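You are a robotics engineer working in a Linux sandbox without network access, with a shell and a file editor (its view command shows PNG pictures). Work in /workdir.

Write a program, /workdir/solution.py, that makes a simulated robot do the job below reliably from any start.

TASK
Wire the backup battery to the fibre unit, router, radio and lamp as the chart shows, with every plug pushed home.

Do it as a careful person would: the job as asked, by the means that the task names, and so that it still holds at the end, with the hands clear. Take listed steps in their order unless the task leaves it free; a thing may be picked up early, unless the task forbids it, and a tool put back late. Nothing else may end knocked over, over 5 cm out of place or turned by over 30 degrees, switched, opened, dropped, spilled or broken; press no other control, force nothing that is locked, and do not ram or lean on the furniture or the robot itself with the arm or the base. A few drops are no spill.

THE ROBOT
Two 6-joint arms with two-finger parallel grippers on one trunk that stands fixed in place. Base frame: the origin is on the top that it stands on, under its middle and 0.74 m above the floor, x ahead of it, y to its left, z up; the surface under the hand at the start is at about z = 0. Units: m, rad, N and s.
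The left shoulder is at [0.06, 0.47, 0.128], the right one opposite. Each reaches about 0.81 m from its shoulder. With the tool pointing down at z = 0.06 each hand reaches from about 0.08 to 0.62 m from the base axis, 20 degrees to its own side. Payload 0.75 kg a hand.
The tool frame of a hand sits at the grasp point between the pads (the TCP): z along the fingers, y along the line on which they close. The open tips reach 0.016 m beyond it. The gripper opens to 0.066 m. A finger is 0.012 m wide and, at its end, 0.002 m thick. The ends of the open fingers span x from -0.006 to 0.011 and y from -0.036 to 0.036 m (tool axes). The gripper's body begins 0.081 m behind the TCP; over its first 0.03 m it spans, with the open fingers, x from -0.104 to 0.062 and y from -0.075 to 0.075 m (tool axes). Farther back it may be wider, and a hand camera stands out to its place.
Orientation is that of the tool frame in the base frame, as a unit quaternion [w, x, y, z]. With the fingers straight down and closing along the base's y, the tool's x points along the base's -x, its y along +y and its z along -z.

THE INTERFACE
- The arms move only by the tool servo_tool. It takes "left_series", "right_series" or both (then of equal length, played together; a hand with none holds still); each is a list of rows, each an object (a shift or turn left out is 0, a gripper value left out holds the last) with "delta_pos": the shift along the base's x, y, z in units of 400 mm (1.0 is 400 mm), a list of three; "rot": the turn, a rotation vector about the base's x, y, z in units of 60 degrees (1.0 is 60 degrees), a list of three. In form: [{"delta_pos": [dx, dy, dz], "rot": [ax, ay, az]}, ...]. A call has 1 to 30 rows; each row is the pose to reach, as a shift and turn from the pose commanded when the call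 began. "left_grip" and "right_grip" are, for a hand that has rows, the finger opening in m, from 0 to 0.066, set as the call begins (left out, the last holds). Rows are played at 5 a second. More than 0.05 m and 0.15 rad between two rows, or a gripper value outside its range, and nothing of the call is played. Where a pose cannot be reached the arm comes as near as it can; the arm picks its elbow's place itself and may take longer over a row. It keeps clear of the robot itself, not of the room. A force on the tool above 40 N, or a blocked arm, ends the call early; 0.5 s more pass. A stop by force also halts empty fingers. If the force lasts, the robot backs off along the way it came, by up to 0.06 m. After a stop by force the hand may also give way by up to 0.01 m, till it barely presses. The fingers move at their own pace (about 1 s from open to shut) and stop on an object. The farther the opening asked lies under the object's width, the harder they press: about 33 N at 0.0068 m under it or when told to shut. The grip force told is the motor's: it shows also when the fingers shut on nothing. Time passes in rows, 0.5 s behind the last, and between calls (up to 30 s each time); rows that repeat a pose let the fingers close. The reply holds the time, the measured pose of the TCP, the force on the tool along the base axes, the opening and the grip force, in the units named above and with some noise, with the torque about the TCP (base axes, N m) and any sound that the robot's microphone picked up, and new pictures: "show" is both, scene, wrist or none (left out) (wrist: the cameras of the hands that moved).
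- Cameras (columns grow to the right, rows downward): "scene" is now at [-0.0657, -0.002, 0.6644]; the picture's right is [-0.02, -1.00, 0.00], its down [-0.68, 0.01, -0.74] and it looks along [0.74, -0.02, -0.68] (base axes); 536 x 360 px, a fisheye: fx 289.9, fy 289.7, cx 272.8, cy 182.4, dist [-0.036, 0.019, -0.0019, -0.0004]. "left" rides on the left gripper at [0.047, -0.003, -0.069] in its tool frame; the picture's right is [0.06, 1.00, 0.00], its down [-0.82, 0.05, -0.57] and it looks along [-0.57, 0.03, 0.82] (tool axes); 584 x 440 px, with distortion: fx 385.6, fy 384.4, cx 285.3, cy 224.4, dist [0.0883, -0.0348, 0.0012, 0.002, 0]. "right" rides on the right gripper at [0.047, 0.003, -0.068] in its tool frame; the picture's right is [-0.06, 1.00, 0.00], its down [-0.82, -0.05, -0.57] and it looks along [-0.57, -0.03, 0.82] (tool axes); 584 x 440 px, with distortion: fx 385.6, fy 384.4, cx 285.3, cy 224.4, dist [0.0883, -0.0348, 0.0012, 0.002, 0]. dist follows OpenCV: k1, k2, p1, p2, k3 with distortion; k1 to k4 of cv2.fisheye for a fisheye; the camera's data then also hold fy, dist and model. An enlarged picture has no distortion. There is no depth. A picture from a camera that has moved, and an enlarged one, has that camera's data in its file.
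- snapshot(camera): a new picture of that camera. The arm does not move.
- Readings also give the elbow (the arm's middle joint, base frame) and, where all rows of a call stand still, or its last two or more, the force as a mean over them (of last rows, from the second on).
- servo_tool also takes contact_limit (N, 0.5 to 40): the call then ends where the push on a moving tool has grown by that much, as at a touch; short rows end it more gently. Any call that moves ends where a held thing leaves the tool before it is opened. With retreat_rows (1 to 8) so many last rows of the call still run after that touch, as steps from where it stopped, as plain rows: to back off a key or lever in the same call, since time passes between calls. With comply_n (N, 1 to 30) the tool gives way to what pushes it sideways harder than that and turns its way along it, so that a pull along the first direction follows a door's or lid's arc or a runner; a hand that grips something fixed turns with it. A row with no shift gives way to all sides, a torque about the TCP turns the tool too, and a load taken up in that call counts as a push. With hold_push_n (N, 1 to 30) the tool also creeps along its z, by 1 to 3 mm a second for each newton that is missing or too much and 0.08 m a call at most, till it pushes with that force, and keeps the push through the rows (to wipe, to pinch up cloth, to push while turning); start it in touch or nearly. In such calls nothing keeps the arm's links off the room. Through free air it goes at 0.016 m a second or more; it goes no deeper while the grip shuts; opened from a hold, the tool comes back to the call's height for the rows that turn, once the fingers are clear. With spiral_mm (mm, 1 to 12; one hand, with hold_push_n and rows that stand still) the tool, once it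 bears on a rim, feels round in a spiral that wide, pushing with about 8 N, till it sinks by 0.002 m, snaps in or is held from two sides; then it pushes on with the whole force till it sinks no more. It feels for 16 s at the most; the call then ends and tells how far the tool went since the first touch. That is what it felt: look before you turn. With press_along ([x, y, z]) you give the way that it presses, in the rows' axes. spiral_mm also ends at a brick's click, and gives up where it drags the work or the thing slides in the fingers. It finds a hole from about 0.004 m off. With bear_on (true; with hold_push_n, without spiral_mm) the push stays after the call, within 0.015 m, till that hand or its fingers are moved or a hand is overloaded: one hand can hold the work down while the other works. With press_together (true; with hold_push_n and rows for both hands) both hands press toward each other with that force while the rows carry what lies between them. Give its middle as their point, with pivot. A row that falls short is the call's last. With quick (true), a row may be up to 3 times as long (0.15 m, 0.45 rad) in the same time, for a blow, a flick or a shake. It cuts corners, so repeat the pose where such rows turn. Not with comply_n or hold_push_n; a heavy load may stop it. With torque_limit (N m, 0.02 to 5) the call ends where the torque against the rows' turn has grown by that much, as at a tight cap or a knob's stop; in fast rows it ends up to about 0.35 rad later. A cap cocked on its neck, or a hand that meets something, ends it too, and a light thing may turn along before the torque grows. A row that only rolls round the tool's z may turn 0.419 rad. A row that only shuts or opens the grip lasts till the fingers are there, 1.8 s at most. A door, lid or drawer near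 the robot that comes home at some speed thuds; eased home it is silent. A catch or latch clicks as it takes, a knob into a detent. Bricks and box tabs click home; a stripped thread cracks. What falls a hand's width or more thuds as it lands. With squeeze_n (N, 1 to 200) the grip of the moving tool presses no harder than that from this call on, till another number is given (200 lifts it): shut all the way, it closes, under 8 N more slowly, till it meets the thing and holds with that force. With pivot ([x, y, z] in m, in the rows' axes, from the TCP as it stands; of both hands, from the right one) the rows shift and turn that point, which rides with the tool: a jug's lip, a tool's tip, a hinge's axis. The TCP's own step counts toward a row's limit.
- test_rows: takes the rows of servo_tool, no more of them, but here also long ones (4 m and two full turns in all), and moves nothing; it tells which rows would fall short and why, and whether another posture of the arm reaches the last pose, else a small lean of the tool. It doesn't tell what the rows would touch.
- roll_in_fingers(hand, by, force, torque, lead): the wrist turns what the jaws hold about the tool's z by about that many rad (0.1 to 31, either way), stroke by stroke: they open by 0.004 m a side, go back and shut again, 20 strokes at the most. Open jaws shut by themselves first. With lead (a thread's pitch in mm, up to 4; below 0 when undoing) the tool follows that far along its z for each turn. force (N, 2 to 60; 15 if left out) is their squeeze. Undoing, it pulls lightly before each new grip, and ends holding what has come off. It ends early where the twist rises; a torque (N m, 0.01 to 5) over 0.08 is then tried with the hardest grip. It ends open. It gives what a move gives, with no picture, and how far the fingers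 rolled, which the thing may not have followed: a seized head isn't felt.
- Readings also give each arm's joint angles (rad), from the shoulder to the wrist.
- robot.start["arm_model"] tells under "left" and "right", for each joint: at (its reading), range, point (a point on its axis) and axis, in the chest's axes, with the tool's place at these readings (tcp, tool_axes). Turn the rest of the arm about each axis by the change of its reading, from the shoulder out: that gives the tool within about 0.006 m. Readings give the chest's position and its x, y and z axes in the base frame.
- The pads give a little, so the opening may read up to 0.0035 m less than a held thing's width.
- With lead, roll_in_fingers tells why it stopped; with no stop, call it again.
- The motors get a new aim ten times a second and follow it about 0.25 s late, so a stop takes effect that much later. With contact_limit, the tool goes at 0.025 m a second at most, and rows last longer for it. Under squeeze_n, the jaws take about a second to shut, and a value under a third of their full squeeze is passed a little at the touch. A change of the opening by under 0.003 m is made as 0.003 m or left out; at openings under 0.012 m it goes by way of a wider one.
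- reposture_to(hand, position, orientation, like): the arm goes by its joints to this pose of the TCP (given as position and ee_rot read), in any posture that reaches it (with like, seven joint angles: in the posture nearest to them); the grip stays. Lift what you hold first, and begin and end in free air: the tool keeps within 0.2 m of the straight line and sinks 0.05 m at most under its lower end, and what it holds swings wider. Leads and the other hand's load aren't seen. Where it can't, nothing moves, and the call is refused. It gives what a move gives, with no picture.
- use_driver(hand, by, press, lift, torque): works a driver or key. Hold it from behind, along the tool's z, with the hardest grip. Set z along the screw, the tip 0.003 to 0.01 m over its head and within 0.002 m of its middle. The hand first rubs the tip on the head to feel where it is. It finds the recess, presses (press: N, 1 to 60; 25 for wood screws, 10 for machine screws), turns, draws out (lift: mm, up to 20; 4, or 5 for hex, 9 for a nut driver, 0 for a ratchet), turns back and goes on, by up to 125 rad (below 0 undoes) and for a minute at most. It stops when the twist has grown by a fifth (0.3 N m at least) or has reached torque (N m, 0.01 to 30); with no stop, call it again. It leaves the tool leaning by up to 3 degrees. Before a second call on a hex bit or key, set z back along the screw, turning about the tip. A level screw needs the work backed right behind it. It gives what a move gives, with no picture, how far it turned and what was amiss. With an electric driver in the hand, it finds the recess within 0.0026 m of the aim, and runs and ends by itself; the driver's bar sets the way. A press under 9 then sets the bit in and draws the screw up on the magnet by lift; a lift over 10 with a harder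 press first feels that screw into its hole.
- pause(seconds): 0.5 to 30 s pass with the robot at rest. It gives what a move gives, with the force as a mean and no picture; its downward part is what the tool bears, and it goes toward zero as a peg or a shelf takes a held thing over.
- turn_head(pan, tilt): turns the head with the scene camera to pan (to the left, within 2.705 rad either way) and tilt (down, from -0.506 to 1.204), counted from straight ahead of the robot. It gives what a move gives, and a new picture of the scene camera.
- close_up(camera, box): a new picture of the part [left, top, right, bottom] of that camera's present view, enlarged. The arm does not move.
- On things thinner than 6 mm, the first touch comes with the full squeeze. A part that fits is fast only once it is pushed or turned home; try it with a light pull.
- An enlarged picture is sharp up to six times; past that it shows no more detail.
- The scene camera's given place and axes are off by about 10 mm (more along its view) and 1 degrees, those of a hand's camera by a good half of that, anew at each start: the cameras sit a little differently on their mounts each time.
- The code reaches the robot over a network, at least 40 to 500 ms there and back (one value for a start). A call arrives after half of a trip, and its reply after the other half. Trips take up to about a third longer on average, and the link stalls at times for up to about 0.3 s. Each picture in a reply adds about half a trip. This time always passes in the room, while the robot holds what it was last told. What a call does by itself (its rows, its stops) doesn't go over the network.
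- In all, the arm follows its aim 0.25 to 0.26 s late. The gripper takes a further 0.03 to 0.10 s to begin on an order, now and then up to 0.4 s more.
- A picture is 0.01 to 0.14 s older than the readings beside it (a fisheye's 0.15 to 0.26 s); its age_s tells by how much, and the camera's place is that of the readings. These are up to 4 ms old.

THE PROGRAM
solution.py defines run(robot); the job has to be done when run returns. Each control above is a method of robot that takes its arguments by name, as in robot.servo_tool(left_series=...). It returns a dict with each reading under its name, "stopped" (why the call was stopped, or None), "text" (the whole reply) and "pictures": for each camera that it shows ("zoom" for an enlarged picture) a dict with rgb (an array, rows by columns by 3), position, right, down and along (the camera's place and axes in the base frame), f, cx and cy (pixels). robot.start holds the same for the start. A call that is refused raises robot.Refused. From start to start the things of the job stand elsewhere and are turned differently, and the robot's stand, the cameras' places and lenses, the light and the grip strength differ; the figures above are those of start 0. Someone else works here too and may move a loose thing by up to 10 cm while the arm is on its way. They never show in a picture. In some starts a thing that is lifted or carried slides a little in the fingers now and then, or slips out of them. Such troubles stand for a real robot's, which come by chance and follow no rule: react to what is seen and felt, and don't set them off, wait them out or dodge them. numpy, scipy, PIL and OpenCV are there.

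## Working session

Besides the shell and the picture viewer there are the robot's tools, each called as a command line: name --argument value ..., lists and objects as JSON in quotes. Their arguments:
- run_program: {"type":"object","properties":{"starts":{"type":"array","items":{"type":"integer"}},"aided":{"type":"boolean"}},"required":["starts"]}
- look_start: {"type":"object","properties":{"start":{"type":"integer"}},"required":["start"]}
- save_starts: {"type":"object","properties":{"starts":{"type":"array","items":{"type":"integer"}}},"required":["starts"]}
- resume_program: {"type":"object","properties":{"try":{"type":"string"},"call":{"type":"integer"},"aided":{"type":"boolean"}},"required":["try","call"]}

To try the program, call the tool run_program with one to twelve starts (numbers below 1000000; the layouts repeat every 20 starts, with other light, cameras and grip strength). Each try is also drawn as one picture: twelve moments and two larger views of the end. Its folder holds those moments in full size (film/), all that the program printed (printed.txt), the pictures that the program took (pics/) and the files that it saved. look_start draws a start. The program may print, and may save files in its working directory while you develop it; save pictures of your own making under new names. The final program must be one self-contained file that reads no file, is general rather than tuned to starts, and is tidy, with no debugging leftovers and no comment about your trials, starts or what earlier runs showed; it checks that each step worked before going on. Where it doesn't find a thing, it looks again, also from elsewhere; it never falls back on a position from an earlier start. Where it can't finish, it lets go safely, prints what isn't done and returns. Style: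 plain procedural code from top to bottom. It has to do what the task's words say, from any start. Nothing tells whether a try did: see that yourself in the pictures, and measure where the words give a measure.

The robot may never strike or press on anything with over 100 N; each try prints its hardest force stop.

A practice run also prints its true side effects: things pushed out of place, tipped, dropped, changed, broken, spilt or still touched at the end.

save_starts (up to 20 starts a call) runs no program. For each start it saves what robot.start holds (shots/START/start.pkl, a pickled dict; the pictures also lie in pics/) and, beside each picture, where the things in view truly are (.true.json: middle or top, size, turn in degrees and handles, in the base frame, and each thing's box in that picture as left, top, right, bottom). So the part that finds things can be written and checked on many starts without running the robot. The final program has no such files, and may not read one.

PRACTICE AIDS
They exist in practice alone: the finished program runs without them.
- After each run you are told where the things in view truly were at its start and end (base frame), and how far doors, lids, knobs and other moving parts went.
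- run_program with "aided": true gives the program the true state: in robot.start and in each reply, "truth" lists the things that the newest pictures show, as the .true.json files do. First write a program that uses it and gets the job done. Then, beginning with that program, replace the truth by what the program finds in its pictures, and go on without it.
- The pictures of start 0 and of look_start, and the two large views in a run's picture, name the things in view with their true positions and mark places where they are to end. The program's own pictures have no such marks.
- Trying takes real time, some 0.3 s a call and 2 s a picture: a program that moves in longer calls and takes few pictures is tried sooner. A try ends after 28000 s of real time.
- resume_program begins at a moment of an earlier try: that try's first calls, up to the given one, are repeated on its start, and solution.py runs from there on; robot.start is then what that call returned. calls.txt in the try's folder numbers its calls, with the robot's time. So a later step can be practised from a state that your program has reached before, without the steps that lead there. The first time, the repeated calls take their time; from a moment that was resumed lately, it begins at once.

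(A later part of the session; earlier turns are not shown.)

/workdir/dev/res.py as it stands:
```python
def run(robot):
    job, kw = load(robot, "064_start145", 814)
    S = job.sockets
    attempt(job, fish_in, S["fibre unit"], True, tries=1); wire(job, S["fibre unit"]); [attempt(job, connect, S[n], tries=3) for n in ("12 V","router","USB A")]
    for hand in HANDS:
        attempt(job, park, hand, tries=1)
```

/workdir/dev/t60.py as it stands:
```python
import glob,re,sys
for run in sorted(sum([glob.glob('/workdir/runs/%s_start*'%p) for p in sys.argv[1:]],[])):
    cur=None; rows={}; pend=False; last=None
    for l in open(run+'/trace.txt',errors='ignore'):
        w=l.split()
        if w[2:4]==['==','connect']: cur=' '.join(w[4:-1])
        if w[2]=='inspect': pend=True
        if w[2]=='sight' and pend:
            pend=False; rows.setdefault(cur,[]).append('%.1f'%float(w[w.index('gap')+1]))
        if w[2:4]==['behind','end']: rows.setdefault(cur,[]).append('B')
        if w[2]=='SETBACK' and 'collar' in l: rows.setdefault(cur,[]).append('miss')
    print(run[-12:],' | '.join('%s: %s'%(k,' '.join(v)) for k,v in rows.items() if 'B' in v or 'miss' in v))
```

```bash
cd /workdir; cat src/p8_push.py src/p9_main.py
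```

```text
# ---------------------------------------------------------------- pushing a plug into its socket

# How far a socket may be from where it is thought to be: seen whole, and seen half hidden by the plug.
CLEAR_SPREAD = [0.003] * 3 + [0.03] * 3
HIDDEN_SPREAD = [0.00001, 0.002, 0.002] + [0.0002] * 3
# A plug looks home within the first gap. Within the second it may be, if it was heard to snap in or goes no farther.
HOME_GAP, DOUBTFUL_GAP = 0.0007, 0.0014
# The sideways force (N) that each push adds for every metre that the fingers are off the socket's axis, and its limit.
STEERING, MOST_ASIDE = 1200.0, 5.0


def find_socket(job, hand, plug, socket, reach, spread):
    """Look at a socket past a plug, given in the tool's frame; gives the picture and the socket as seen in it, or None."""
    for parts in socket_shapes(socket.kind):
        view = close_up(job, hand, placed(box([0.0], *[(-0.011 - reach, 0.011 + reach)] * 2), socket.place, socket.axes))
        if view is None:
            raise Setback('the socket of the %s is out of view' % socket.name)
        covers = finger_covers(job, hand, view) + [placed(placed(corners, plug.place, plug.axes), *view.tool)
                                                   for corners in (plug_body(plug.kind), plug_tip(plug.kind))]
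        if spread is CLEAR_SPREAD:
            fit = fit_socket(view, socket, parts, reach, covers)
        else:
            inwards, ray = socket.axes[:, 0], socket.place - view.place
            _, place = slide_shape(view, parts, socket.place, socket.axes, reach, 40, covers=covers)
            place = place - ray * ((place - socket.place) @ inwards) / (ray @ inwards)
            fit = fit_shape(view, parts, place, socket.axes, spread, 10, covers)
        if fit.share > (0.35 if len(parts) > 1 else 0.7):
            return view, altered(socket, **vars(fit))
        trace(' retake', fit.share, len(parts))
    return view, None


def sight(job, hand, plug, socket, reach, spread):
    """The socket as seen past a plug, with how the plug stands to it; where the plug hides it, it is taken to have stayed."""
    view, seen = find_socket(job, hand, plug, socket, reach, spread)
    if not seen and spread is CLEAR_SPREAD:
        raise Setback('the socket of the %s is not in sight' % socket.name)
    seen = seen or altered(socket, share=0.0)
    pose, ray = (placed(plug.place, *view.tool), view.tool[1] @ plug.axes), unit(socket.place - view.place)
    seen.ray = ray @ seen.axes
    seen.miss = (placed([BODY / 2 + KINDS[plug.kind].length, 0, 0], *pose) - seen.place) @ seen.axes
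    seen.slant = pose[1][:, 0] @ seen.axes
    # Once the tip is in the hole, the upper rim of the body tells how far it has yet to go.
    half = KINDS[plug.kind].body[1] / 2
    rim = (placed([BODY / 2, 0, half], *pose) - seen.place) @ seen.axes
    seen.gap = (rim[2] - half) * seen.ray[0] / seen.ray[2] - rim[0] if seen.share else max(0.9 * DOUBTFUL_GAP, -rim[0] - 0.003)
    trace(' sight', seen.share, 'miss', seen.miss * 1000, 'gap', seen.gap * 1000, np.degrees(turn_vector(seen.axes.T @ pose[1])), 'at', seen.place * 1000, np.degrees(turn_vector(seen.axes @ INWARDS)), 'F', job.reading[hand + '_contact_force'])
    return seen


def pose_before(job, hand, held, socket, gap):
    """The tool pose that puts the held plug's tip at a gap from the socket, leant about the tip if the arm needs it."""
    place, axes = tool_for(*plug_before(socket, gap), held)
    tip = placed(held.tip, place, axes)
    for _ in range(2):
        axes = lean_to_reach(job, hand, tip - axes @ held.tip, axes)
    return tip - axes @ held.tip, axes


def tip_from(job, hand, held, socket):
    """Where the readings put the held plug's tip, in the socket's axes."""
    return (placed(held.tip, *tool_pose(job, hand)) - socket.place) @ socket.axes


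def press(job, hand, held, socket, push, aside=(0.0, 0.0)):
    """Aim the joints so that the tip, on the socket's axis, bears in and aside with these forces; gives whether it may."""
    place, axes = tool_for(*plug_before(socket, -tip_from(job, hand, held, socket)[0] - 0.0001 * min(push, 10)), held)
    joints = inverse(hand, place, axes)
    jacobian, force = forward(hand, joints)[2], socket.axes @ np.r_[push, aside]
    job.way[hand] = joint_ways(jacobian, socket.axes[:, 0])
    torques = jacobian.T @ np.r_[force, np.cross(axes @ held.tip, force)]
    aim = joints + SAG + job.trim[hand] + FRICTION * job.way[hand] + torques / STIFFNESS
    try:
        play(job, hand, list(np.linspace(job.aim[hand], aim, 5)[1:]) + [aim])
    except Setback:
        if 'left the tool' in job.reading['stopped']:
            raise
        trace('press stopped', push, job.reading['stopped'][:70])
        return False
    return True


def check_hold(job, hand, held, socket):
    """Look at the held plug again, and make sure that it can be pushed home as it is held."""
    held, length = held_now(job, hand, held), KINDS[held.kind].length
    place, axes = tool_for(*plug_before(socket, -length), held)
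    deep_enough = held.place[2] < (0.018 if held.kind == 'round' else 0.0195)
    tip_ahead = held.tip[0] < -length - 0.006
    leans_back = held.axes[2, 0] > np.sin(np.radians(6.5))
    if not (deep_enough and tip_ahead and leans_back and feasible(job, hand, place, axes, -0.01)):
        raise Setback('the %s plug sits badly in the fingers' % held.colour)
    return held


def approach(job, hand, held, socket, deeper):
    """Bring the tip up to the hole in short steps, looking after each; gives the plug as held and the socket as seen."""
    behind, _, above = (job.mount[hand].place - held.tip) @ held.axes
    clear = np.clip(-0.014 * behind / above, 0.018, 0.045)
    travel(job, hand, *pose_before(job, hand, held, socket, clear + 0.012), heights=CARRY_HEIGHTS, pace=0.02)
    held = held_now(job, hand, held)
    seen = altered(socket, place=sight(job, hand, held, socket, 0.022, CLEAR_SPREAD).place)
    for gap, reach in ((clear + 0.006, 0.01), (clear, 0.005)):
        nudge(job, hand, *pose_before(job, hand, held, seen, gap), pace=0.002, gain=0.8)
        seen = sight(job, hand, held, seen, reach, CLEAR_SPREAD)
    socket.place, socket.axes = seen.place, seen.axes
    held = check_hold(job, hand, held, seen)
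    seen.place = seen.place + seen.axes @ seen.ray * deeper / seen.ray[0]
    for gap, gain in ((0.7 * clear, 0.6), (0.011, 0.5), (0.007, 0.35), (0.003, 0.3)):
        nudge(job, hand, *pose_before(job, hand, held, seen, gap), pace=0.001 if gap < 0.012 else 0.002, gain=gain)
        seen = sight(job, hand, held, seen, 0.004, HIDDEN_SPREAD)
    move(job, hand, pose_before(job, hand, held, seen, -0.0015), pace=0.001)
    return held, seen


def settle_on_tip(seen):
    """A tip that is in the hole shows how far along the line of sight the socket truly is."""
    shift = seen.ray * seen.miss[2] / seen.ray[2]
    seen.place, seen.miss = seen.place + seen.axes @ shift, seen.miss - shift


def drive_in(job, hand, held, seen):
    """Push harder and harder, steering the plug straight; gives the socket as seen at the end."""
    now, length = held, KINDS[held.kind].length
    aside, was_home, allowed, job.snapped = np.zeros(2), False, True, False
    for push in range(5, 27, 3):
        now = held_now(job, hand, now)
        seen = sight(job, hand, now, seen, 0.003, HIDDEN_SPREAD)
        seen.inside = min(seen.miss[0], length - seen.gap) > 0.28 * length
        looks_home = seen.inside and seen.gap < (DOUBTFUL_GAP if job.snapped else HOME_GAP)
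        seen.home = was_home and looks_home
        slid = (held.place - now.place) @ held.axes[:, 0]
        trace('drive', push - 3, aside, seen.inside, 'slid', slid * 1000)
        trace_state(job, held=held, seen=seen)
        if seen.home or slid > 0.002 or not allowed or push > 23:
            break
        if seen.inside:
            settle_on_tip(seen)
        elif push > 14 or np.linalg.norm(seen.miss[1:]) > (0.003 if push == 5 else 0.0016):
            break
        was_home = looks_home
        grip_off = seen.miss[1:] - (BODY / 2 + length - PUSH_GRIP) * seen.slant[1:]
        aside = np.clip(aside - STEERING * grip_off * (not was_home), -MOST_ASIDE, MOST_ASIDE)
        allowed = press(job, hand, held, seen, push, aside)
    return seen


def insert(job, grip, held, socket):
    """Put the held plug into its socket, push it as far as the grip allows, and let go."""
    hand, deeper = grip.hand, SOCKETS[socket.name][2]
    held.axes = held.axes @ turn(X * np.radians(grip.lean))
    socket.axes = job.tilt[hand] @ job.board.axes @ INWARDS
    for _ in range(5):
        held, seen = approach(job, hand, held, socket, deeper)
        job.holding = 'plugged'
        socket.filled, socket.hand, socket.leeway = True, hand, HOME_GAP
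        seen = drive_in(job, hand, held, seen)
        press(job, hand, held, seen, 0.0)
        if seen.home or job.snapped:
            socket.leeway = DOUBTFUL_GAP
        if seen.inside or job.snapped:
            return let_go(job, hand)
        # The tip stood on the plate, which shows how far off the plate truly is.
        deeper += np.clip(seen.miss[0] - 0.0005, -0.0007, 0.0007)
        job.holding = 'loose'
        move(job, hand, pose_before(job, hand, held, seen, 0.015), pace=0.003)
    raise Setback('the %s plug does not find the hole of the %s' % (held.colour, socket.name))


def inspect(job, socket, height):
    """Look at a socket with the empty hand; gives it as seen, with the plug that sits in it, or None if none does."""
    hand, kind, colour = socket.hand, socket.kind, socket.colour
    grip = stances(job, socket, COLLAR_GRIP, LEANS, [hand])[0]
    place, axes = push_pose(job, socket, grip, -KINDS[kind].length, COLLAR_GRIP)
    travel(job, hand, place - axes[:, 2] * height, axes, grip=0.036, heights=CARRY_HEIGHTS)
    home, axes = plug_before(socket, 0.002 - KINDS[kind].length)
    view = close_up(job, hand, placed(box(*[(-0.026, 0.026)] * 2, [0.0]), home, axes))
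    covers, plug = finger_covers(job, hand, view), SimpleNamespace(share=0.0)
    for cocked in (0 * Y, -0.15 * Y, 0.15 * Z, -0.15 * Z, 0.15 * Y):
        _, place = slide_shape(view, [(plug_body(kind), MIX[colour])], home, axes @ turn(cocked), 0.011, 40,
                               np.linspace(-0.008, 0.008, 5), covers)
        fit = fit_plug(view, colour, kind, place, axes @ turn(cocked), [0.004] * 3 + [0.03, 0.07, 0.07], covers)
        plug = max(plug, fit, key=lambda candidate: candidate.share)
        if plug.share > 0.85:
            break
    plug.axes = rolled_like(plug.axes, axes)
    tip = (placed([BODY / 2 + KINDS[kind].length, 0, 0], plug.place, plug.axes) - socket.place) @ axes
    trace('inspect', socket.name, vars(grip), plug.share, tip * 1000, np.degrees(turn_vector(axes.T @ plug.axes)))
    if plug.share < 0.5 or np.abs(tip[1:]).max() > 0.01 or not has_colour(view, plug):
        return None
    seen = sight(job, hand, in_tool(view, plug), socket, 0.007, HIDDEN_SPREAD)
    if not seen.share:
        seen.place = seen.place + seen.axes @ (seen.miss - X * KINDS[kind].length)
    elif abs(seen.miss[1]) < 0.002 and abs(seen.miss[2]) < 0.004:
        settle_on_tip(seen)
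    else:
        return None
    seen.plug, seen.grip = plug, grip
    return seen


def push_from_behind(job, seen):
    """Shut the fingers on the collar of a plug that is not yet home, and push on the back of its body."""
    hand, inwards = seen.hand, seen.axes[:, 0]
    collar = placed(COLLAR_GRIP * X, seen.plug.place, seen.plug.axes)
    straight = altered(seen.plug, place=collar - inwards * COLLAR_GRIP, axes=seen.axes)
    place, axes = grip_pose(straight, altered(seen.grip, roll=seen.grip.lean), COLLAR_GRIP)
    place = place + axes[:, 2] * 0.004
    set_grip(job, hand, 0.03)
    move(job, hand, (place - inwards * 0.01 - axes[:, 2] * 0.015, axes), (place - inwards * 0.01, axes), pace=0.004)
    for short in (0.006, 0.003, 0.0, 0.0, 0.0, 0.0):
        nudge(job, hand, place - inwards * short, axes, pace=0.001, gain=0.5)
        if np.linalg.norm(tool_pose(job, hand)[0] - place) < 0.002:
            break
    held = in_tool(SimpleNamespace(tool=tool_pose(job, hand)), straight)
    job.holding, job.snapped = 'plugged', False
    set_grip(job, hand, 0.0)
    trace('behind', opening(job, hand), (tool_pose(job, hand)[0] - place) @ seen.axes * 1000)
    trace_state(job, held=held, seen=seen)
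    if not 0.004 < opening(job, hand) < 0.0085:
        raise Setback('the fingers missed the collar of the %s plug' % held.colour)
    aside = np.zeros(2)
    for push in (6, 10, 14, 17, 20, 23, 26):
        trace(' behind', push, tip_from(job, hand, held, seen) * 1000, aside, job.reading[hand + '_contact_force'])
        aside = np.clip(aside - STEERING * tip_from(job, hand, held, seen)[1:] * [0.7, 0.3], -MOST_ASIDE, MOST_ASIDE)
        if not press(job, hand, held, seen, push, aside):
            break
    trace(' behind end', tip_from(job, hand, held, seen) * 1000, job.reading[hand + '_contact_force'])
    press(job, hand, held, seen, 0.0)
    let_go(job, hand, 0.026)


# ---------------------------------------------------------------- reading the chart

# The chart's colours, as parts of its paper's white. Each row has a port, a lead's stripe and a device's label.
STRIPES = {'yellow': (0.97, 0.83, 0.2), 'blue': (0.22, 0.38, 0.8), 'white': (1.02, 1.02, 1.05), 'orange': (1.0, 0.52, 0.2)}
LABELS = {'fibre unit': (1.02, 1.02, 1.05), 'router': (0.18, 0.18, 0.2), 'radio': (0.85, 0.24, 0.22), 'lamp': (0.22, 0.55, 0.38)}
PORT_COLUMN = (0.47, 0.5, 0.55)


def best_order(rows):
    """For each cell, the best sum that gives each row one name of its own, and the number of that order."""
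    sums = np.array([sum(rows[name][row] for row, name in enumerate(order)) for order in permutations(rows)])
    return sums.max(0), sums.argmax(0)


def match_chart(job, view):
    """Lay four rows over the chart, at all places and slants; gives the best match and its rows."""
    best = (0.0, None)
    for slant in np.linspace(-0.12, 0.12, 7):
        across, height = np.meshgrid(np.arange(-0.2, 0.22, 0.004), np.arange(0.44, 0.08, -0.001))
        height = height + slant * across
        points = np.stack([-0.19 - 0.36 * (height - 0.26), across, height], -1)
        rgb = sample(view.smooth, project(view, placed(points, job.board.place, job.board.axes)))
        rgb = rgb / np.percentile(rgb[110:250, 35:70], 70, axis=(0, 1))

        def rows(colour, size, aside, pitch):
            likeness = cv2.blur(np.exp(-((rgb - colour) ** 2).sum(-1) / 0.08), size)
            return [np.roll(likeness, (-row * pitch, -aside), (0, 1))[30:170, 25:80] for row in range(4)]

        for pitch in range(39, 49):
            leads, lead_order = best_order({name: rows(colour, (20, 3), 0, pitch) for name, colour in STRIPES.items()})
            devices, device_order = best_order({name: rows(colour, (6, 24), 25, pitch) for name, colour in LABELS.items()})
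            total = (leads + devices + sum(rows(PORT_COLUMN, (5, 40), -24, pitch))) / 12
            cell = np.unravel_index(total.argmax(), total.shape)
            if total[cell] > best[0]:
                best = (total[cell], list(zip(PORTS, list(permutations(STRIPES))[lead_order[cell]],
                                              list(permutations(LABELS))[device_order[cell]])))
    return best


def read_chart(job):
    """Gives the chart's rows: port, colour of the lead and device."""
    middle = placed([-0.19, 0.01, 0.26], job.board.place, job.board.axes)
    for hand, across in (('left', 0.30), ('right', 0.30), ('left', 0.24), ('right', 0.24)):
        travel(job, hand, *aim_camera(job, hand, np.array([0.49, across * SIDE[hand], 0.25]), middle, 40 * SIDE[hand]),
               grip=0.066, heights=(0.2,))
        score, rows = match_chart(job, snapshot(job, hand))
        trace('chart', score, rows)
        if score > 0.55:
            return rows
    raise Setback('the chart cannot be read')


# ---------------------------------------------------------------- the job

# How far to the side each device's plug is laid at first.
DRAWS = {'router': 0.42, 'fibre unit': 0.5, 'radio': 0.42, 'lamp': 0.5}


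def recover(job):
    """After a setback, lay down or leave what the hand holds, and draw the hand back."""
    hand = job.busy
    for _ in range(3) if hand else ():
        try:
            place, axes = tool_pose(job, hand)
            if job.holding == 'loose' and opening(job, hand) > 0.002:
                clear = place + X * max(0.0, job.board.place[0] + 0.1 - place[0])
                move(job, hand, (clear, axes), (np.r_[clear[:2], min(place[2], 0.022)], axes), pace=0.008)
            elif job.holding == 'plugged':
                move(job, hand, (place, axes))
            return let_go(job, hand, max(0.032, opening(job, hand)))
        except (Setback, job.robot.Refused):
            job.holding = None
            if tool_pose(job, hand)[0][2] > 0.06:
                with suppress(job.robot.Refused):
                    renew_command(job, hand)


def attempt(job, step, *arguments, tries):
    """Try a step till it says that it is done; gives whether it is."""
    job.glimpsed, job.setbacks = None, 0
    for _ in range(tries):
        try:
            if step(job, *arguments):
                return True
        except (Setback, job.robot.Refused) as setback:
            print('Setback:', setback)
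            trace('SETBACK', setback)
            job.setbacks += 1
            recover(job)
            if isinstance(setback, Lost):
                break
    return False


def lay_ready(job, plug, socket):
    """Lay a plug down before its socket, so that the hand that is to push it in can take it."""
    side = SIDE[socket.stances[0].hand]
    shoulder, wanted = SHOULDER * [1, side, 0], socket.place + 0.11 * X
    if side * plug.place[1] < 0:
        # It lies on the other hand's side, and changes hands in the middle.
        wanted[1] = side * min(side * wanted[1], 0.08)
    spots = free_spots(job, plug, wanted)
    good = [cell for cell in spots if all(pushing_grip(job, lying(plug.kind, cell + 0.03 * unit(cell - shoulder), turned), socket, 0.012)
                                          for turned in (180, 180 + 22 * side))]
    nearer = sorted(spots[::3], key=lambda cell: np.linalg.norm(cell - shoulder))
    # The lead swings the plug round as it is let go, so the swing that was seen last time is allowed for.
    if socket.laid:
        socket.swing = np.clip(wrap(bearing_of(plug.axes) - bearing_of(socket.laid.axes)), -60, 60)
    bearing = 180 + (35, 50, 20)[socket.lays % 3] * side - socket.swing
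    socket.lays += 1
    socket.laid = shift_plug(job, plug, socket, good + nearer, wrap(bearing - bearing_of(plug.axes)))
    socket.tried = False


def draw_aside(job, device):
    """Draw a lead by its device end to that side of the table, which brings its other end clear of the far side's leads."""
    side, port = np.sign(device.across), job.sockets[device.mate]
    far = [0.2, 0.6 * side, 0.125] if SIDE[port.stances[0].hand] == side else [0.2, 0.54 * side, 0.085]
    plug = find_plug(job, device)
    if device.kind == port.kind and side * plug.place[1] < 0 and side * plug.axes[1, 0] < -0.5:
        raise Lost('only one %s plug is in sight' % device.colour)
    device.lies = plug.place[1]
    if side * plug.place[1] < 0:
        lay_ready(job, plug, device)
        return False
    spots = free_spots(job, plug, placed([0.09, DRAWS[device.name] * side, 0], job.board.place, job.board.axes))
    port.lies = job.board.place[1] + 0.1 * side
    return shift_plug(job, plug, device, spots, wrap(180 + 10 * side - bearing_of(plug.axes)),
                      placed(far, job.board.place, job.board.axes))


def far_stretch(job, colour, anywhere):
    """A lead's last stretch before it runs over the table's edge; else None, or if any will do, its outermost stretch."""
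    best = (0.0 if anywhere else 0.5, None)
    for across in job.board.place[1] + np.arange(-0.48, 0.5, 0.16):
        _, table = look_down(job, across)
        ahead, aside, _ = np.moveaxis((table.cells - job.board.place) @ job.board.axes, -1, 0)
        outside = np.maximum(ahead - TABLE_FRONT, np.abs(aside) - TABLE_SIDE + 0.04)
        own = table.colours == COLOURS.index(colour)
        pieces = cv2.connectedComponents(cv2.dilate(own.astype(np.uint8), np.ones((7, 7))))[1] * own
        on_table = own & (outside < 0) & (ahead > 0.06)
        lead = on_table & (np.bincount(pieces[on_table], minlength=pieces.max() + 1)[pieces] > 100)
        hangs = np.isin(pieces, pieces[own & (outside > 0.025)])
        room = cv2.distanceTransform((own | (table.colours < 0)).astype(np.uint8), cv2.DIST_L2, 3) / 1000
        worth = lead * (np.minimum(room, 0.016) + np.where(hangs, 1 + 0.3 * outside, 0.1 * np.hypot(ahead, aside)))
        if worth.max() > best[0]:
            place = table.cells.reshape(-1, 3)[worth.argmax()]
            best = (worth.max(), altered(stretch_of(table, lead, lying('round', place, 180), place, 0.012), colour=colour))
    return best[1]


def fish_in(job, device, anywhere):
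    """Pinch a lead and draw it in, to bring a plug up over the table's edge or out of hiding; gives whether it could."""
    stretch = far_stretch(job, device.colour, anywhere)
    if not stretch:
        return False
    port, across = job.sockets[device.mate], stretch.place[1]
    wanted, height = port.place + 0.09 * X, 0.15
    if not port.filled:
        # A loose lead slides back unless all of it has come up over the edge.
        wanted[1], height = across + np.copysign(0.35, across * (0.2 - abs(across))), 0.42
    take, laid, put = plan_shift(job, stretch, list(product(HANDS, (0, 180))), free_spots(job, stretch, wanted), 0)
    table = hover(job, stretch, take)
    stretch = stretch_of(table, table.colours == COLOURS.index(device.colour), stretch, stretch.place, 0.025)
    carry_cord(job, stretch, take, laid, put, -0.004, [np.array([wanted[0], across, height])])
    return True


def haul_in(job, device):
    """Pull a lead by its other end, since its device end is hidden or out of reach."""
    port = job.sockets[device.mate]
    port.lies = device.lies - 0.45 * np.sign(device.across)
    plug = find_plug(job, port)
    return shift_plug(job, plug, port, free_spots(job, plug, plug.place + 0.14 * plug.axes[:, 0]), 0)


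def connect(job, socket):
    """Take the next step towards a plug that is home in this socket; gives whether it is seen to be."""
    trace('== connect', socket.name, job.reading['time_s'])
    trace_state(job)
    seen = socket.hand and (inspect(job, socket, 0.025) or inspect(job, socket, 0.037))
    socket.filled = bool(seen)
    if seen and seen.gap < socket.leeway:
        return True
    job.changes += 1
    if seen:
        push_from_behind(job, seen)
        if job.snapped:
            socket.leeway = DOUBTFUL_GAP
        elif seen.gap < DOUBTFUL_GAP:
            socket.leeway = min(socket.leeway + HOME_GAP / 2, DOUBTFUL_GAP)
        return False
    plug = find_plug(job, socket)
    # Where the last try went wrong from the place where the plug lay, it is first laid elsewhere.
    level = lying(plug.kind, plug.place, bearing_of(plug.axes))
    grip = None if socket.tried or on_edge(plug) else pushing_grip(job, level, socket, 0.008)
    socket.lies = plug.place[1]
    if grip:
        socket.tried = True
        held = held_now(job, grip.hand, pick_up(job, plug, grip, [PUSH_GRIP], firmly=True))
        socket.lies, socket.laid = socket.place[1], None
        insert(job, grip, held, socket)
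    else:
        lay_ready(job, plug, socket)
    return False


def survey(job):
    """Learn the cameras, find the sockets and give each its lead from the chart."""
    calibrate_cameras(job)
    find_board(job)
    find_sockets(job)
    for port, colour, device in read_chart(job):
        for socket, mate in ((job.sockets[port], device), (job.sockets[device], port)):
            vars(socket).update(colour=colour, mate=mate, hand=None, tried=False, leeway=HOME_GAP, lays=0, laid=None, swing=0.0,
                                slants=[1, -1])
            socket.lies = job.board.place[1] + (0.3 * np.sign(socket.across) if mate == port else 0.0)
            socket.stances = stances(job, socket, PUSH_GRIP, LEANS if socket.kind == 'round' else [0])
            trace(socket.name, colour, [(grip.hand, grip.pitch, grip.lean) for grip in socket.stances])
    return True


def wire(job, device):
    """Take one lead to its port and its device; gives whether both plugs are seen to be home."""
    port = job.sockets[device.mate]
    for _ in range(0 if port.filled or device.filled else 3):
        if attempt(job, draw_aside, device, tries=3):
            break
        if not attempt(job, fish_in, device, False, tries=1):
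            attempt(job, haul_in, device, tries=2)
    for _ in range(3):
        if attempt(job, connect, port, tries=10) and attempt(job, connect, device, tries=10):
            return True
        if not attempt(job, fish_in, device, not device.hand, tries=1):
            break
    return False


def run(robot):
    job = new_job(robot)
    for hand in HANDS:
        take_command(job, hand, *park_pose(hand))
    undone = list(DRAWS)
    if attempt(job, survey, tries=2):
        trace_state(job)
        # Handling one lead can loosen another, so the last round is one in which nothing had to be touched.
        for _ in range(5):
            job.changes = 0
            undone = [name for name in DRAWS if not wire(job, job.sockets[name])]
            if not job.changes:
                break
    for hand in HANDS:
        attempt(job, park, hand, tries=1)
    print('Not done: the leads to the ' + ', the '.join(undone) if undone else 'All eight plugs are home.')
```

```bash
cd /workdir; cat dev/b.sh; cat dev/sm.sh; cat dev/tr.sh; cat dev/trace.py; cat runs/067_start164/printed.txt | head -30; ls runs/067_start164/pics 2>/dev/null | head
```

```text
#!/bin/bash
cd /workdir; cat src/p*.py "${@/#/dev/}" > solution.py; python3 -c "exec(open('solution.py').read())" && (python3 -m pyflakes solution.py 2>/dev/null | head; true)
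#!/bin/bash
# sm.sh RUN from to [extra pattern]: short summary of a run's trace
for d in /workdir/runs/$1*; do awk -v a=${2:-0} -v b=${3:-99999} '$1>=a && $1<=b' $d/trace.txt | grep -a "SETBACK\| shift \| pick \|behind end\|press stopped\|tip over$4" | sed -E "s/np.float64\(([^)]*)\)/\1/g; s/\{'hand': '(.)[a-z]*', 'facing': ([0-9]+), 'pitch': (-?[0-9]+), 'roll': (-?[0-9]+)[^}]*\}/\1 f\2 p\3 r\4/; s/stopped in row.*\):/:/; s/(0\.[0-9]{3})[0-9]/\1/g; s/^([0-9]+) [0-9]+/\1/" | cut -c1-125; done
#!/bin/bash
# tr.sh RUN colour : truth changes of one colour's plugs
grep -o "^[0-9]* \|$2 [a-z ]*\[[^;]*" /workdir/runs/$1*/truth.txt | tr '\n' ' ' | sed 's/ \([0-9]*\)  /\n\1 /g' | grep $2 | sed "s/$2 //g" | awk '{k=$0; sub(/^[0-9]* /,"",k); if(k!=p) print; p=k}'

import pickle as _pickle, copy as _copy
class _Proxy:
    def __init__(self,robot,first=0):
        self._r=robot; self.start=robot.start; self.Refused=robot.Refused; self.n=first; self.t=robot.start.get('time_s',0); self.job=None; self.log=[]
    def __getattr__(self,k):
        f=getattr(self._r,k)
        def call(**kw):
            self.n+=1; r=f(**kw); self.t=r.get('time_s',self.t)
            if r.get('heard'): trace('HEARD',k,r['heard'])
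            if r.get('truth'):
                with open('truth.txt','a') as g: g.write('%d '%self.n+'; '.join('%s %s y%d t%d h%d'%(t['name'].replace(' plug',''),t['centre'],t['yaw'],t['tilt'],1000*(t['foot_top_z'][1]-t['foot_top_z'][0])) for t in r['truth'] if 'plug' in t['name'])+'\n')
            return r
        return call
_P=[None]
def _fmt(a):
    if isinstance(a,(float,np.floating)): return '%.4g'%a if abs(a)>=0.1 else '%.3f'%a
    if isinstance(a,(np.ndarray,list,tuple)): return '['+' '.join(_fmt(b) for b in a)+']'
    return str(a)
def trace(*a):
    p=_P[0]
    with open('trace.txt','a') as f: f.write('%d %.0f '%(p.n,p.t)+' '.join(_fmt(b) for b in a)+'\n')
def trace_state(job,**kw):
    d={k:v for k,v in vars(job).items() if k not in('robot','reading','lens')}; d['reading']={k:v for k,v in job.reading.items() if k!='pictures'}
    d['lens']={h:SimpleNamespace(**{**vars(v),'rgb':np.zeros((440,584,0)),'smooth':None}) for h,v in job.lens.items()}
    _pickle.dump((d,kw),open('job_%d.pkl'%_P[0].n,'wb'))
def trace_servo(job,hand):
    r=job.reading
    with open('servo.txt','a') as f: f.write(' '.join('%.5f'%v for v in np.r_[_P[0].n,SIDE[hand],bool(r['stopped']),job.aim[hand],joints_now(job,hand),r[hand+'_contact_force'],r[hand+'_moment'],job.way[hand],job.trim[hand]])+'\n')
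_new_job=new_job
def new_job(robot):
    _P[0]=_Proxy(robot); return _new_job(_P[0])
def load(robot,run,n):
    import glob
    d,kw=_pickle.load(open(glob.glob('/workdir/runs/%s*/job_%d.pkl'%(run,n))[0],'rb')); _P[0]=_Proxy(robot,n)
    return SimpleNamespace(**d,robot=_P[0]),SimpleNamespace(**kw)
_attempt=attempt
def attempt(job,step,*a,tries):
    if _P[0].t>LIMIT and step is not park: return False
    return _attempt(job,step,*a,tries=tries)
LIMIT=2600
_load=load
def load(robot,run,n):
    job,kw=_load(robot,run,n)
    for s in job.sockets.values(): [vars(s).setdefault(k,v) for k,v in dict(slants=[1,-1],laid=None,swing=0.0,leeway=0.0014).items()]
    job.snapped=False
    return job,kw
Setback: the blue plug is no longer where it was
Setback: no loose blue plug is in sight
Setback: no loose blue plug is in sight
Setback: no loose blue plug is in sight
Setback: no loose blue plug is in sight
Setback: no loose blue plug is in sight
Setback: no loose blue plug is in sight
Setback: no loose blue plug is in sight
Setback: no loose blue plug is in sight
Setback: no loose blue plug is in sight
Not done: the leads to the router, the fibre unit, the radio, the lamp
```

```bash
cd /workdir; grep -v "^[0-9]* *\( sight\| hole\|held\|drive\)" runs/067_start164/trace.txt | cut -c1-260 | sed -n 10,60p; bash dev/tr.sh 067_start164 blue | head -30
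```

```text
28 62  hole 0.8612
28 62 socket 12 V 0.9917 [0.2669 -0.039 0.042] [1.048 -2.008 -1.223]
30 65  hole 0.8495
30 65 socket 9 V 0.9958 [0.2682 -0.090 0.043] [0.8368 -1.394 -1.15]
32 68  hole 0.7851
32 68 socket router 0.9928 [0.2682 -0.2208 0.042] [0.6932 -1.464 -1.015]
34 70  hole 0.8532
34 70 socket fibre unit 0.9843 [0.2663 -0.3678 0.040] [0.2173 -1.958 -0.868]
39 83 chart 0.6904 [[9 V yellow fibre unit] [12 V blue router] [USB A white radio] [USB B orange lamp]]
39 83 9 V yellow [[right 18 0] [right 14 0] [right 18 10] [right 12 0] [right 10 0] [right 22 0] [right 14 10] [right 18 20] [right 12 10] [right 22 10]]
39 83 fibre unit yellow [[right 18 0] [right 22 0] [right 14 0] [right 18 -10] [right 12 0] [right 26 0] [right 10 0] [right 14 -10] [right 22 -10] [right 18 -20]]
39 83 12 V blue [[right 18 0] [right 18 10] [right 14 0] [right 18 20] [right 14 10] [right 14 20] [right 22 10] [right 22 0] [right 22 20] [right 26 10]]
39 83 router blue [[right 18 0] [right 14 0] [right 22 0] [right 18 -10] [right 12 0] [right 18 10] [right 10 0] [right 14 -10] [right 14 10] [right 26 0]]
39 83 USB A white [[left 14 0] [left 18 0] [right 14 0] [right 18 0] [left 22 0] [right 22 0] [left 26 0] [right 26 0] [right 30 0]]
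39 83 radio white [[left 26 0] [left 30 0] [left 34 0]]
39 83 USB B orange [[left 18 0] [left 14 0] [left 12 0] [left 22 0] [left 26 0] [left 30 0] [left 34 0]]
39 83 lamp orange [[left 22 0] [left 26 0] [left 22 -10] [left 30 0] [left 26 10] [left 26 -10] [left 34 0] [left 30 10] [left 26 20] [left 30 -10]]
43 94 look right -0.3144 [[0.4643 -0.2304 1.576]]
44 94 recognise blue round 1.562 0.9525 lead 1.562 [0.4616 -0.2308 0.013] bearing -95.51 tilt [-0.8178 0.7398] 0.006 0
46 98 shift [0.4616 -0.2308 0.013] -95.51 to [0.3633 -0.4348 0.006] 170 {'hand': 'right', 'facing': 0, 'pitch': 0, 'roll': 0}
49 102 recognise blue round 1.548 0.9428 lead 1.548 [0.4602 -0.2371 0.007] bearing -96.5 tilt [-1.063 -0.7315] 0.006 0
49 102 pick blue round {'hand': 'right', 'facing': 0, 'pitch': 0, 'roll': 0} [0.4602 -0.2371 0.007] -96.5 0.000 [0 0] [0 0] 
51 105 recognise blue round 1.501 0.9418 lead 1.501 [0.4587 -0.2377 0.007] bearing -96.45 tilt [-0.7844 -1.818] 0.006 0
54 111  down [0.5936 -0.096 -1.224] 0.017
59 123  trail [0.515 -0.4616 0.066] [0.3673 -0.4355 0.016]
65 137 == connect 12 V 137.2
69 148 look right -0.1144 [[0.5683 -0.1154 1.6]]
70 148 recognise blue round 1.622 0.9815 lead 1.622 [0.5644 -0.115 0.014] bearing 79.48 tilt [3.578 -0.9931] 0.006 0
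73 155 recognise blue round 1.074 0.882 lead 1.074 [0.5662 -0.1247 0.010] bearing 76.39 tilt [-11.54 4.459] 0.014 -14
73 155 move lead [0.5697 -0.091 0.006] 85.15 [0.5225 -0.063 0.006] {'hand': 'right', 'facing': 180, 'pitch': 20, 'roll': 0} {'hand': 'right', 'facing': 180, 'pitch': 10, 'roll': 0}
77 164  lead held 0.003 [6.01 -4.136 1.587]
84 175 recognise blue round 0.2385 0.2123 lead 0.2385 [0.5874 -0.1179 0.002] bearing 104.1 tilt [-25.27 3.505] 0.014 -14
84 175 SETBACK the blue plug is no longer where it was
87 181 == connect 12 V 181.3
89 186 look right -0.115 []
91 190 look right -0.265 []
96 203 look left 0.035 []
101 216 look right -0.415 [[0.3683 -0.425 1.6]]
102 216 recognise blue round 1.635 0.9945 lead 1.635 [0.3711 -0.4262 0.011] bearing 171.8 tilt [0.030 1.599] 0.006 0
104 221 shift [0.3711 -0.4262 0.011] 171.8 to [0.4083 -0.039 0.006] 145 {'hand': 'right', 'facing': 0, 'pitch': 0, 'roll': 0}
108 232 recognise blue round 1.58 0.9247 lead 1.58 [0.3665 -0.4334 0.008] bearing 170.8 tilt [0.8323 1.411] 0.006 0
108 232 pick blue round {'hand': 'right', 'facing': 0, 'pitch': 0, 'roll': 0} [0.3665 -0.4334 0.008] 170.8 0.008 [0 0] [0 0] 
110 234 recognise blue round 1.612 0.9462 lead 1.612 [0.3652 -0.4331 0.008] bearing 171 tilt [0.5072 0.6259] 0.006 0
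113 240  down [0.762 -0.9676 1.426] 0.018
115 244  trail [0.5345 -0.1274 0.066] [0.4116 -0.041 0.016]
116 250 HEARD servo_tool thud
120 259 HEARD servo_tool thud, thud
122 261 == connect 12 V 261.4
125 270 look right -0.039 []
127 273 look right -0.1891 []
132 286 look left 0.1109 []
1  round [0.578, 0.229, 0.006] y-31 t90 h13 round [0.458, -0.24, 0.006] y174 t90 h13
2 round [0.578, 0.229, 0.006] y-31 t90 h13 round [0.458, -0.24, 0.006] y174 t90 h13
15 round [0.458, -0.24, 0.006] y174 t90 h13
55 round [0.459, -0.24, 0.006] y175 t90 h13
56 round [0.459, -0.237, 0.043] y175 t90 h15
57 round [0.463, -0.615, 0.114] y175 t88 h16
58 round [0.463, -0.615, 0.115] y175 t88 h15
59 round [0.463, -0.616, 0.059] y175 t88 h16
60 round [0.446, -0.449, 0.042] y81 t91 h15
61 round [0.367, -0.434, 0.025] y81 t91 h14
62 round [0.365, -0.434, 0.009] y81 t91 h16
63 round [0.365, -0.434, 0.006] y82 t90 h15
69 round [0.564, -0.127, 0.006] y-12 t90 h17 round [0.365, -0.434, 0.006] y82 t90 h15
76 round [0.569, -0.124, 0.006] y8 t90 h13 round [0.365, -0.434, 0.006] y82 t90 h13
77 round [0.589, -0.139, 0.006] y14 t90 h13 round [0.365, -0.433, 0.006] y82 t90 h13
114 round [0.589, -0.139, 0.006] y14 t90 h13 round [0.365, -0.435, 0.006] y82 t90 h13
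115 round [0.591, -0.138, 0.006] y14 t90 h15 round [0.365, -0.434, 0.046] y82 t90 h12
116 round [0.63, -0.059, -0.384] y-115 t19 h49 round [0.537, -0.137, 0.047] y56 t89 h13
117 round [0.629, -0.099, -0.39] y-120 t16 h49 round [0.537, -0.137, 0.047] y56 t89 h13
118 round [0.646, -0.083, -0.285] y-79 t10 h48 round [0.418, -0.051, 0.017] y57 t88 h14
119 round [0.62, -0.16, -0.287] y-85 t8 h48 round [0.418, -0.05, 0.006] y56 t89 h15
120 round [0.591, -0.065, -0.734] y-58 t90 h18 round [0.717, -0.082, -0.734] y-28 t90 h17
132 round [0.717, -0.082, -0.734] y-28 t90 h17
1341 round [0.717, -0.082, -0.734] y-28 t90 h17 
```

```bash
cd /workdir; cat dev/res.sh; cat dev/sub.py; python3 dev/t60.py 067 2>&1 | cut -c1-250 | head -40
```

```text
#!/bin/bash
# res.sh RUN CALL 'python statements'
cd /workdir; printf 'def run(robot):\n    job, kw = load(robot, "%s", %s)\n    S = job.sockets\n    %s\n    for hand in HANDS:\n        attempt(job, park, hand, tries=1)\n' "$1" "$2" "$3" > dev/res.py; bash dev/b.sh trace.py $4 res.py
def sub(f,a,b):
    s=open('/workdir/src/'+f).read(); assert s.count(a)==1,(f,a,s.count(a)); open('/workdir/src/'+f,'w').write(s.replace(a,b))
067_start160 USB A: 3.5 B 1.8 B -0.1 0.5
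067_start161 USB A: 3.1 B 0.4 0.9
067_start162 USB A: 1.3 B 0.9 1.8 B 0.7 0.8 | USB B: 5.7 B 0.2 0.7 0.7
067_start163 
067_start164 USB A: 2.1 B 1.2 B 1.2 B 1.2 2.5 B 1.1
067_start165 USB B: 3.4 miss 6.3 B 0.2 0.9
067_start166 USB A: 1.8 B -0.0 0.7 | USB B: 2.5 B 0.2 0.3
067_start167 
067_start168 
067_start169 
```

```bash
cd /workdir; for r in runs/067_*; do echo -n "$r: "; grep -a "== connect\|HEARD" $r/trace.txt | awk '/== connect/{s=$5" "$6; sub(/ [0-9.]+$/,"",s)} /HEARD/{ $1=$2=$3=$4=""; printf "%s:%s; ", s, $0}' | tr -s ' '; echo; done; grep -a -l thud runs/0[456]*/trace.txt
```

```text
runs/067_start160: 12 V: snap; router: snap; 9 V: snap; fibre unit: snap; USB A: snap; radio: snap; USB B: snap; lamp: snap; 
runs/067_start161: 12 V: snap; router: snap; 9 V: snap; fibre unit: snap; USB A: snap; USB B: snap; lamp: snap; 
runs/067_start162: 12 V: snap; router: snap; 9 V: snap; fibre unit: snap; radio: snap; USB B: snap; lamp: snap; 
runs/067_start163: 12 V: snap; router: snap; 9 V: snap; fibre unit: snap; radio: snap; USB B: snap; lamp: snap; 
runs/067_start164: 12 V: thud; 12 V: thud, thud; 9 V: snap; fibre unit: snap; lamp: snap; 
runs/067_start165: 12 V: snap; router: snap; 9 V: snap; fibre unit: snap; USB A: snap; radio: snap; USB B: snap; lamp: snap; 
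runs/067_start166: 12 V: snap; router: snap; 9 V: snap; fibre unit: snap; USB A: snap; radio: snap; USB B: snap; lamp: snap; 
runs/067_start167: 12 V: snap; router: snap; 9 V: snap; fibre unit: snap; USB A: snap; radio: snap; USB B: snap; lamp: snap; 
runs/067_start168: 12 V: snap; router: snap; 9 V: snap; USB B: snap; lamp: snap; 
runs/067_start169: 12 V: snap; router: snap; 9 V: snap; USB A: snap; radio: snap; USB B: snap; lamp: snap; 
runs/066_start145/trace.txt
runs/067_start164/trace.txt
```

```bash
cd /workdir; bash dev/tr.sh 067_start164 white | tail -32 | cut -c1-150; awk '$1>=395 && $1<=512' runs/067_start164/trace.txt | grep -a -v "held\| hole\|recognise" | cut -c1-190
```

```text
557 flat [0.282, 0.007, 0.042] y95 t89 h11 small flat [0.317, 0.18, 0.046] y90 t86 h13
558 flat [0.282, 0.006, 0.042] y95 t89 h11 small flat [0.309, 0.18, 0.045] y90 t86 h12
560 flat [0.282, 0.006, 0.042] y94 t89 h11 small flat [0.3, 0.179, 0.043] y89 t86 h14
562 flat [0.282, 0.006, 0.042] y94 t90 h11 small flat [0.295, 0.18, 0.044] y90 t86 h13
564 flat [0.282, 0.006, 0.042] y94 t90 h11 small flat [0.292, 0.179, 0.044] y90 t86 h12
566 flat [0.282, 0.006, 0.042] y94 t90 h10 small flat [0.288, 0.181, 0.044] y90 t85 h15
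569 flat [0.282, 0.006, 0.042] y94 t90 h10 small flat [0.287, 0.181, 0.044] y90 t85 h15
572 flat [0.282, 0.006, 0.042] y94 t90 h10 small flat [0.285, 0.18, 0.044] y90 t85 h13
575 flat [0.282, 0.006, 0.042] y93 t90 h10 small flat [0.282, 0.18, 0.044] y90 t85 h13
576 flat [0.282, 0.006, 0.042] y93 t90 h10 small flat [0.282, 0.18, 0.044] y90 t85 h15
577 flat [0.282, 0.006, 0.042] y93 t90 h10 small flat [0.281, 0.18, 0.044] y90 t85 h15
578 flat [0.282, 0.006, 0.042] y93 t90 h10 small flat [0.281, 0.18, 0.044] y90 t85 h13
603 flat [0.282, 0.006, 0.042] y93 t90 h10 small flat [0.281, 0.18, 0.043] y90 t86 h13
623 flat [0.282, 0.006, 0.042] y92 t90 h10 small flat [0.281, 0.18, 0.043] y91 t87 h13
624 flat [0.282, 0.006, 0.042] y92 t90 h11 small flat [0.281, 0.18, 0.043] y91 t87 h12
626 flat [0.282, 0.005, 0.042] y92 t91 h11 small flat [0.281, 0.18, 0.043] y91 t87 h12
628 flat [0.282, 0.005, 0.042] y91 t91 h11 small flat [0.281, 0.18, 0.043] y91 t88 h12
632 flat [0.282, 0.005, 0.042] y91 t91 h11 small flat [0.281, 0.181, 0.043] y91 t88 h12
634 flat [0.282, 0.005, 0.042] y91 t91 h11 small flat [0.281, 0.181, 0.043] y91 t88 h11
637 flat [0.282, 0.005, 0.042] y90 t91 h11 small flat [0.281, 0.181, 0.043] y91 t88 h11
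639 flat [0.282, 0.005, 0.042] y90 t91 h11 small flat [0.281, 0.181, 0.043] y91 t89 h11
643 flat [0.282, 0.005, 0.042] y90 t91 h11 small flat [0.281, 0.181, 0.042] y91 t89 h11
648 flat [0.282, 0.005, 0.042] y90 t91 h11 small flat [0.281, 0.181, 0.042] y92 t89 h11
707 flat [0.282, 0.005, 0.042] y90 t91 h11 small flat [0.281, 0.181, 0.042] y92 t90 h11
723 flat [0.282, 0.005, 0.042] y90 t91 h11 small flat [0.281, 0.181, 0.042] y92 t90 h10
1271 flat [0.282, 0.006, 0.041] y92 t92 h11 small flat [0.281, 0.181, 0.042] y92 t90 h10
1272 flat [0.282, 0.007, 0.042] y95 t90 h10 small flat [0.281, 0.181, 0.042] y92 t90 h10
1273 flat [0.282, 0.007, 0.042] y96 t89 h11 small flat [0.281, 0.181, 0.042] y92 t90 h10
1274 flat [0.282, 0.007, 0.043] y96 t88 h12 small flat [0.281, 0.181, 0.042] y92 t90 h10
1275 flat [0.282, 0.007, 0.043] y96 t87 h13 small flat [0.281, 0.181, 0.042] y93 t90 h10
1277 flat [0.282, 0.007, 0.043] y95 t87 h12 small flat [0.281, 0.181, 0.042] y93 t90 h10
1341 flat [0.282, 0.007, 0.043] y95 t87 h12 small flat [0.281, 0.181, 0.042] y93 t90 h10 
397 786  trail [0.515 0.4319 0.066] [0.3673 0.4059 0.016]
403 801 == connect USB A 800.8
407 812 look left 0.086 [[0.5263 0.035 1.6] [0.5313 0.065 1.152]]
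411 818 pick white flat {'hand': 'left', 'facing': 180, 'pitch': 26, 'roll': 0, 'lean': 0, 'cost': np.float64(47.29422001364109)} [0.5102 0.047 -0.007] -99.54 -0.005 [0 0] [0 0] 
416 830  down [-0.29 1.212 -1.616] 0.009
423 841  sight 0.9952 miss [-34.36 -4.956 13.66] gap 5.366 [3.245 1.179 0.3697] at [270.6 7.509 29.13] [4.763 -4.943 -1.317] F [11.9 -16.1 0.9]
425 844  sight 0.9766 miss [-34.14 -0.9871 -2.571] gap 50.29 [3.555 0.5657 0.2064] at [269.1 6.96 29.27] [4.441 -6.482 -0.9313] F [14.1 -20.2 -0.9]
427 846  sight 0.9621 miss [-28.03 -0.4841 0.7819] gap 34.61 [1.238 0.8649 0.1494] at [269.6 6.876 30.17] [4.375 -6.34 -0.8099] F [-11.1 15.4 -1.9]
430 849  sight 0.9516 miss [-18.83 1.829 0.4237] gap 26.53 [0.1459 0.5613 0.2155] at [269.5 6.532 30.52] [4.373 -6.342 -0.811] F [-5.9 9.9 0.1]
432 852  sight 0.9434 miss [-11.13 -0.5092 -2.512] gap 26.34 [-0.3771 0.1321 0.2316] at [269.5 6.946 30.83] [4.367 -6.342 -0.8135] F [13 -18.8 -1.8]
434 855  sight 0.9439 miss [-5.497 -0.8215 -0.1107] gap 14.94 [-0.145 -0.4086 0.030] at [269.5 7.147 30.84] [4.363 -6.34 -0.8155] F [12.8 -19.9 -0.8]
436 857  sight 0.9628 miss [-2.467 0.2433 -0.070] gap 11.77 [-0.1266 -0.3365 0.023] at [269.4 7.158 31.28] [4.359 -6.339 -0.8177] F [12.2 -19.5 -2.5]
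439 859  sight 0.9419 miss [0.9942 -0.4305 -0.056] gap 8.248 [-0.076 -0.2758 -0.072] at [269.4 7.176 31.31] [4.355 -6.338 -0.8206] F [11.2 -18.5 -1.3]
439 859 drive 2 [0.000 0.000] False slid -0.079
442 862  sight 0.9579 miss [3.636 -0.045 0.081] gap 5.374 [-0.1028 -0.4347 -0.2423] at [269.4 7.017 31.28] [4.347 -6.338 -0.8247] F [16.6 -15.8 -1.5]
442 862 drive 5 [0.4744 0.2294] True slid -0.085
445 864  sight 0.9626 miss [5.042 -0.171 0.5943] gap 2.73 [0.3073 -0.039 0.2487] at [269.6 7.325 31.13] [4.338 -6.337 -0.829] F [3.9 8.6 -7.8]
445 864 drive 8 [0.3832 0.4844] True slid -0.2716
448 866  sight 0.973 miss [6.649 0.046 -0.3923] gap 2.721 [0.3574 1.074 0.4243] at [270.8 7.382 31.85] [4.33 -6.337 -0.833] F [25.7 -17.7 -0.4]
448 866 drive 11 [0.6833 0.5078] True slid -0.026
451 869  sight 0.9685 miss [5.863 -0.054 -0.070] gap 2.739 [0.3419 1.32 0.7588] at [270 7.398 31.31] [4.321 -6.337 -0.8373] F [18.4 -1.9 -3.2]
451 869 drive 14 [0.9111 -0.1211] True slid 0.004
452 871 press stopped 17 stopped in row 5 (left hand): the arm was blocked; the commanded pose 
454 871  sight 0.9714 miss [7.498 -0.024 -0.2543] gap 1.514 [0.059 1.236 0.7889] at [269.8 7.404 32.01] [4.313 -6.337 -0.8415] F [-8.7 14.7 -4.8]
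454 871 drive 17 [1.43 -0.8936] True slid 0.128
458 878 == connect USB A 878.1
460 881 inspect USB A {'hand': 'left', 'facing': 180, 'pitch': 18, 'roll': 0, 'lean': -20, 'cost': np.float64(35.32666640251476)} 0.9627 [8.789 -3.52 -0.95] [0.000 -0.4048 -0.033]
461 881  sight 0.6918 miss [8.789 0.1521 -0.9519] gap 2.066 [-0.002 -0.4046 -0.032] at [269.6 10.54 30.45] [4.374 -6.34 -0.8114] F [-0.4 0.3 1.6]
467 894 behind 0.005 [-0.9307 0.6013 1.259]
467 894  behind 6 [7.152 -0.1872 0.022] [0.000 0.000] [3.7 -5.9 0.3]
468 896  behind 10 [7.11 -0.367 -0.096] [0.1573 -0.008] [14.6 -11.4 -0.1]
469 898  behind 14 [8.087 -1.733 -0.7902] [0.4655 0.027] [19 -9.4 0.000]
470 899  behind 17 [8.093 -1.532 -0.6349] [1.921 0.3112] [22.5 -8.3 -0.1]
471 901 press stopped 17 stopped in row 4 (left hand): the arm was blocked; the commanded pose 
471 901  behind end [8.267 -1.437 0.3724] [-3.4 2.9 -0.1]
475 907 == connect USB A 907.2
477 909 inspect USB A {'hand': 'left', 'facing': 180, 'pitch': 18, 'roll': 0, 'lean': -20, 'cost': np.float64(35.32666640251476)} 0.9701 [9.689 -3.317 -0.8239] [-0.016 -0.5173 3.643]
478 909  sight 0.6732 miss [9.689 0.6356 -0.9495] gap 1.182 [-0.018 -0.5171 3.644] at [269.6 10.81 30.6] [4.374 -6.34 -0.8113] F [-2.5 3.3 1.6]
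484 922 behind 0.005 [0.097 1.001 1.368]
484 922  behind 6 [8.799 -1.783 0.2565] [0.000 0.000] [4.2 -7.8 0.000]
485 923  behind 10 [8.601 -1.612 0.3382] [1.498 -0.092] [10.7 -5.4 0.000]
486 925  behind 14 [8.5 -1.355 0.4378] [2.852 -0.2141] [16.4 -3.3 0.4]
487 927  behind 17 [8.383 -1.036 0.8093] [3.99 -0.3717] [17.2 3.9 0.1]
488 928 press stopped 17 stopped in row 3 (left hand): the arm was blocked; the commanded pose 
488 928  behind end [8.816 -0.9451 1.505] [-4.2 1.3 0.9]
492 934 == connect USB A 934.3
494 936 inspect USB A {'hand': 'left', 'facing': 180, 'pitch': 18, 'roll': 0, 'lean': -20, 'cost': np.float64(35.32666640251476)} 0.9697 [9.571 -3.15 -1.062] [-0.015 -0.4379 4.013]
495 936  sight 0.6726 miss [9.571 0.5925 -0.9367] gap 1.244 [-0.017 -0.4377 4.015] at [269.6 10.62 30.33] [4.374 -6.34 -0.8111] F [1.6 -1 3.8]
501 949 behind 0.005 [-0.034 1.675 0.8548]
501 949  behind 6 [8.937 -1.036 0.8183] [0.000 0.000] [6.3 -10 -0.3]
502 951  behind 10 [8.741 -0.9903 0.673] [0.8704 -0.2946] [13 -8 0.4]
503 952  behind 14 [8.648 -0.8216 0.8178] [1.702 -0.5369] [17.1 -6.8 0.000]
504 954  behind 17 [8.546 -0.6311 0.9449] [2.392 -0.8313] [23.4 -8 0.2]
505 956 press stopped 17 stopped in row 5 (left hand): the arm was blocked; the commanded pose 
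505 956  behind end [8.98 -0.3731 1.708] [-3.7 3.4 -1]
509 962 == connect USB A 962.2
511 964 inspect USB A {'hand': 'left', 'facing': 180, 'pitch': 18, 'roll': 0, 'lean': -20, 'cost': np.float64(35.32666640251476)} 0.9688 [9.588 -3.181 -0.7904] [-0.018 -0.5071 4.047]
512 964  sight 0.6738 miss [9.588 0.612 -0.963] gap 1.231 [-0.019 -0.5069 4.049] at [269.6 10.64 30.63] [4.374 -6.34 -0.8113] F [0.3 -0.2 3.6]
512 964 == connect radio 964.1
```

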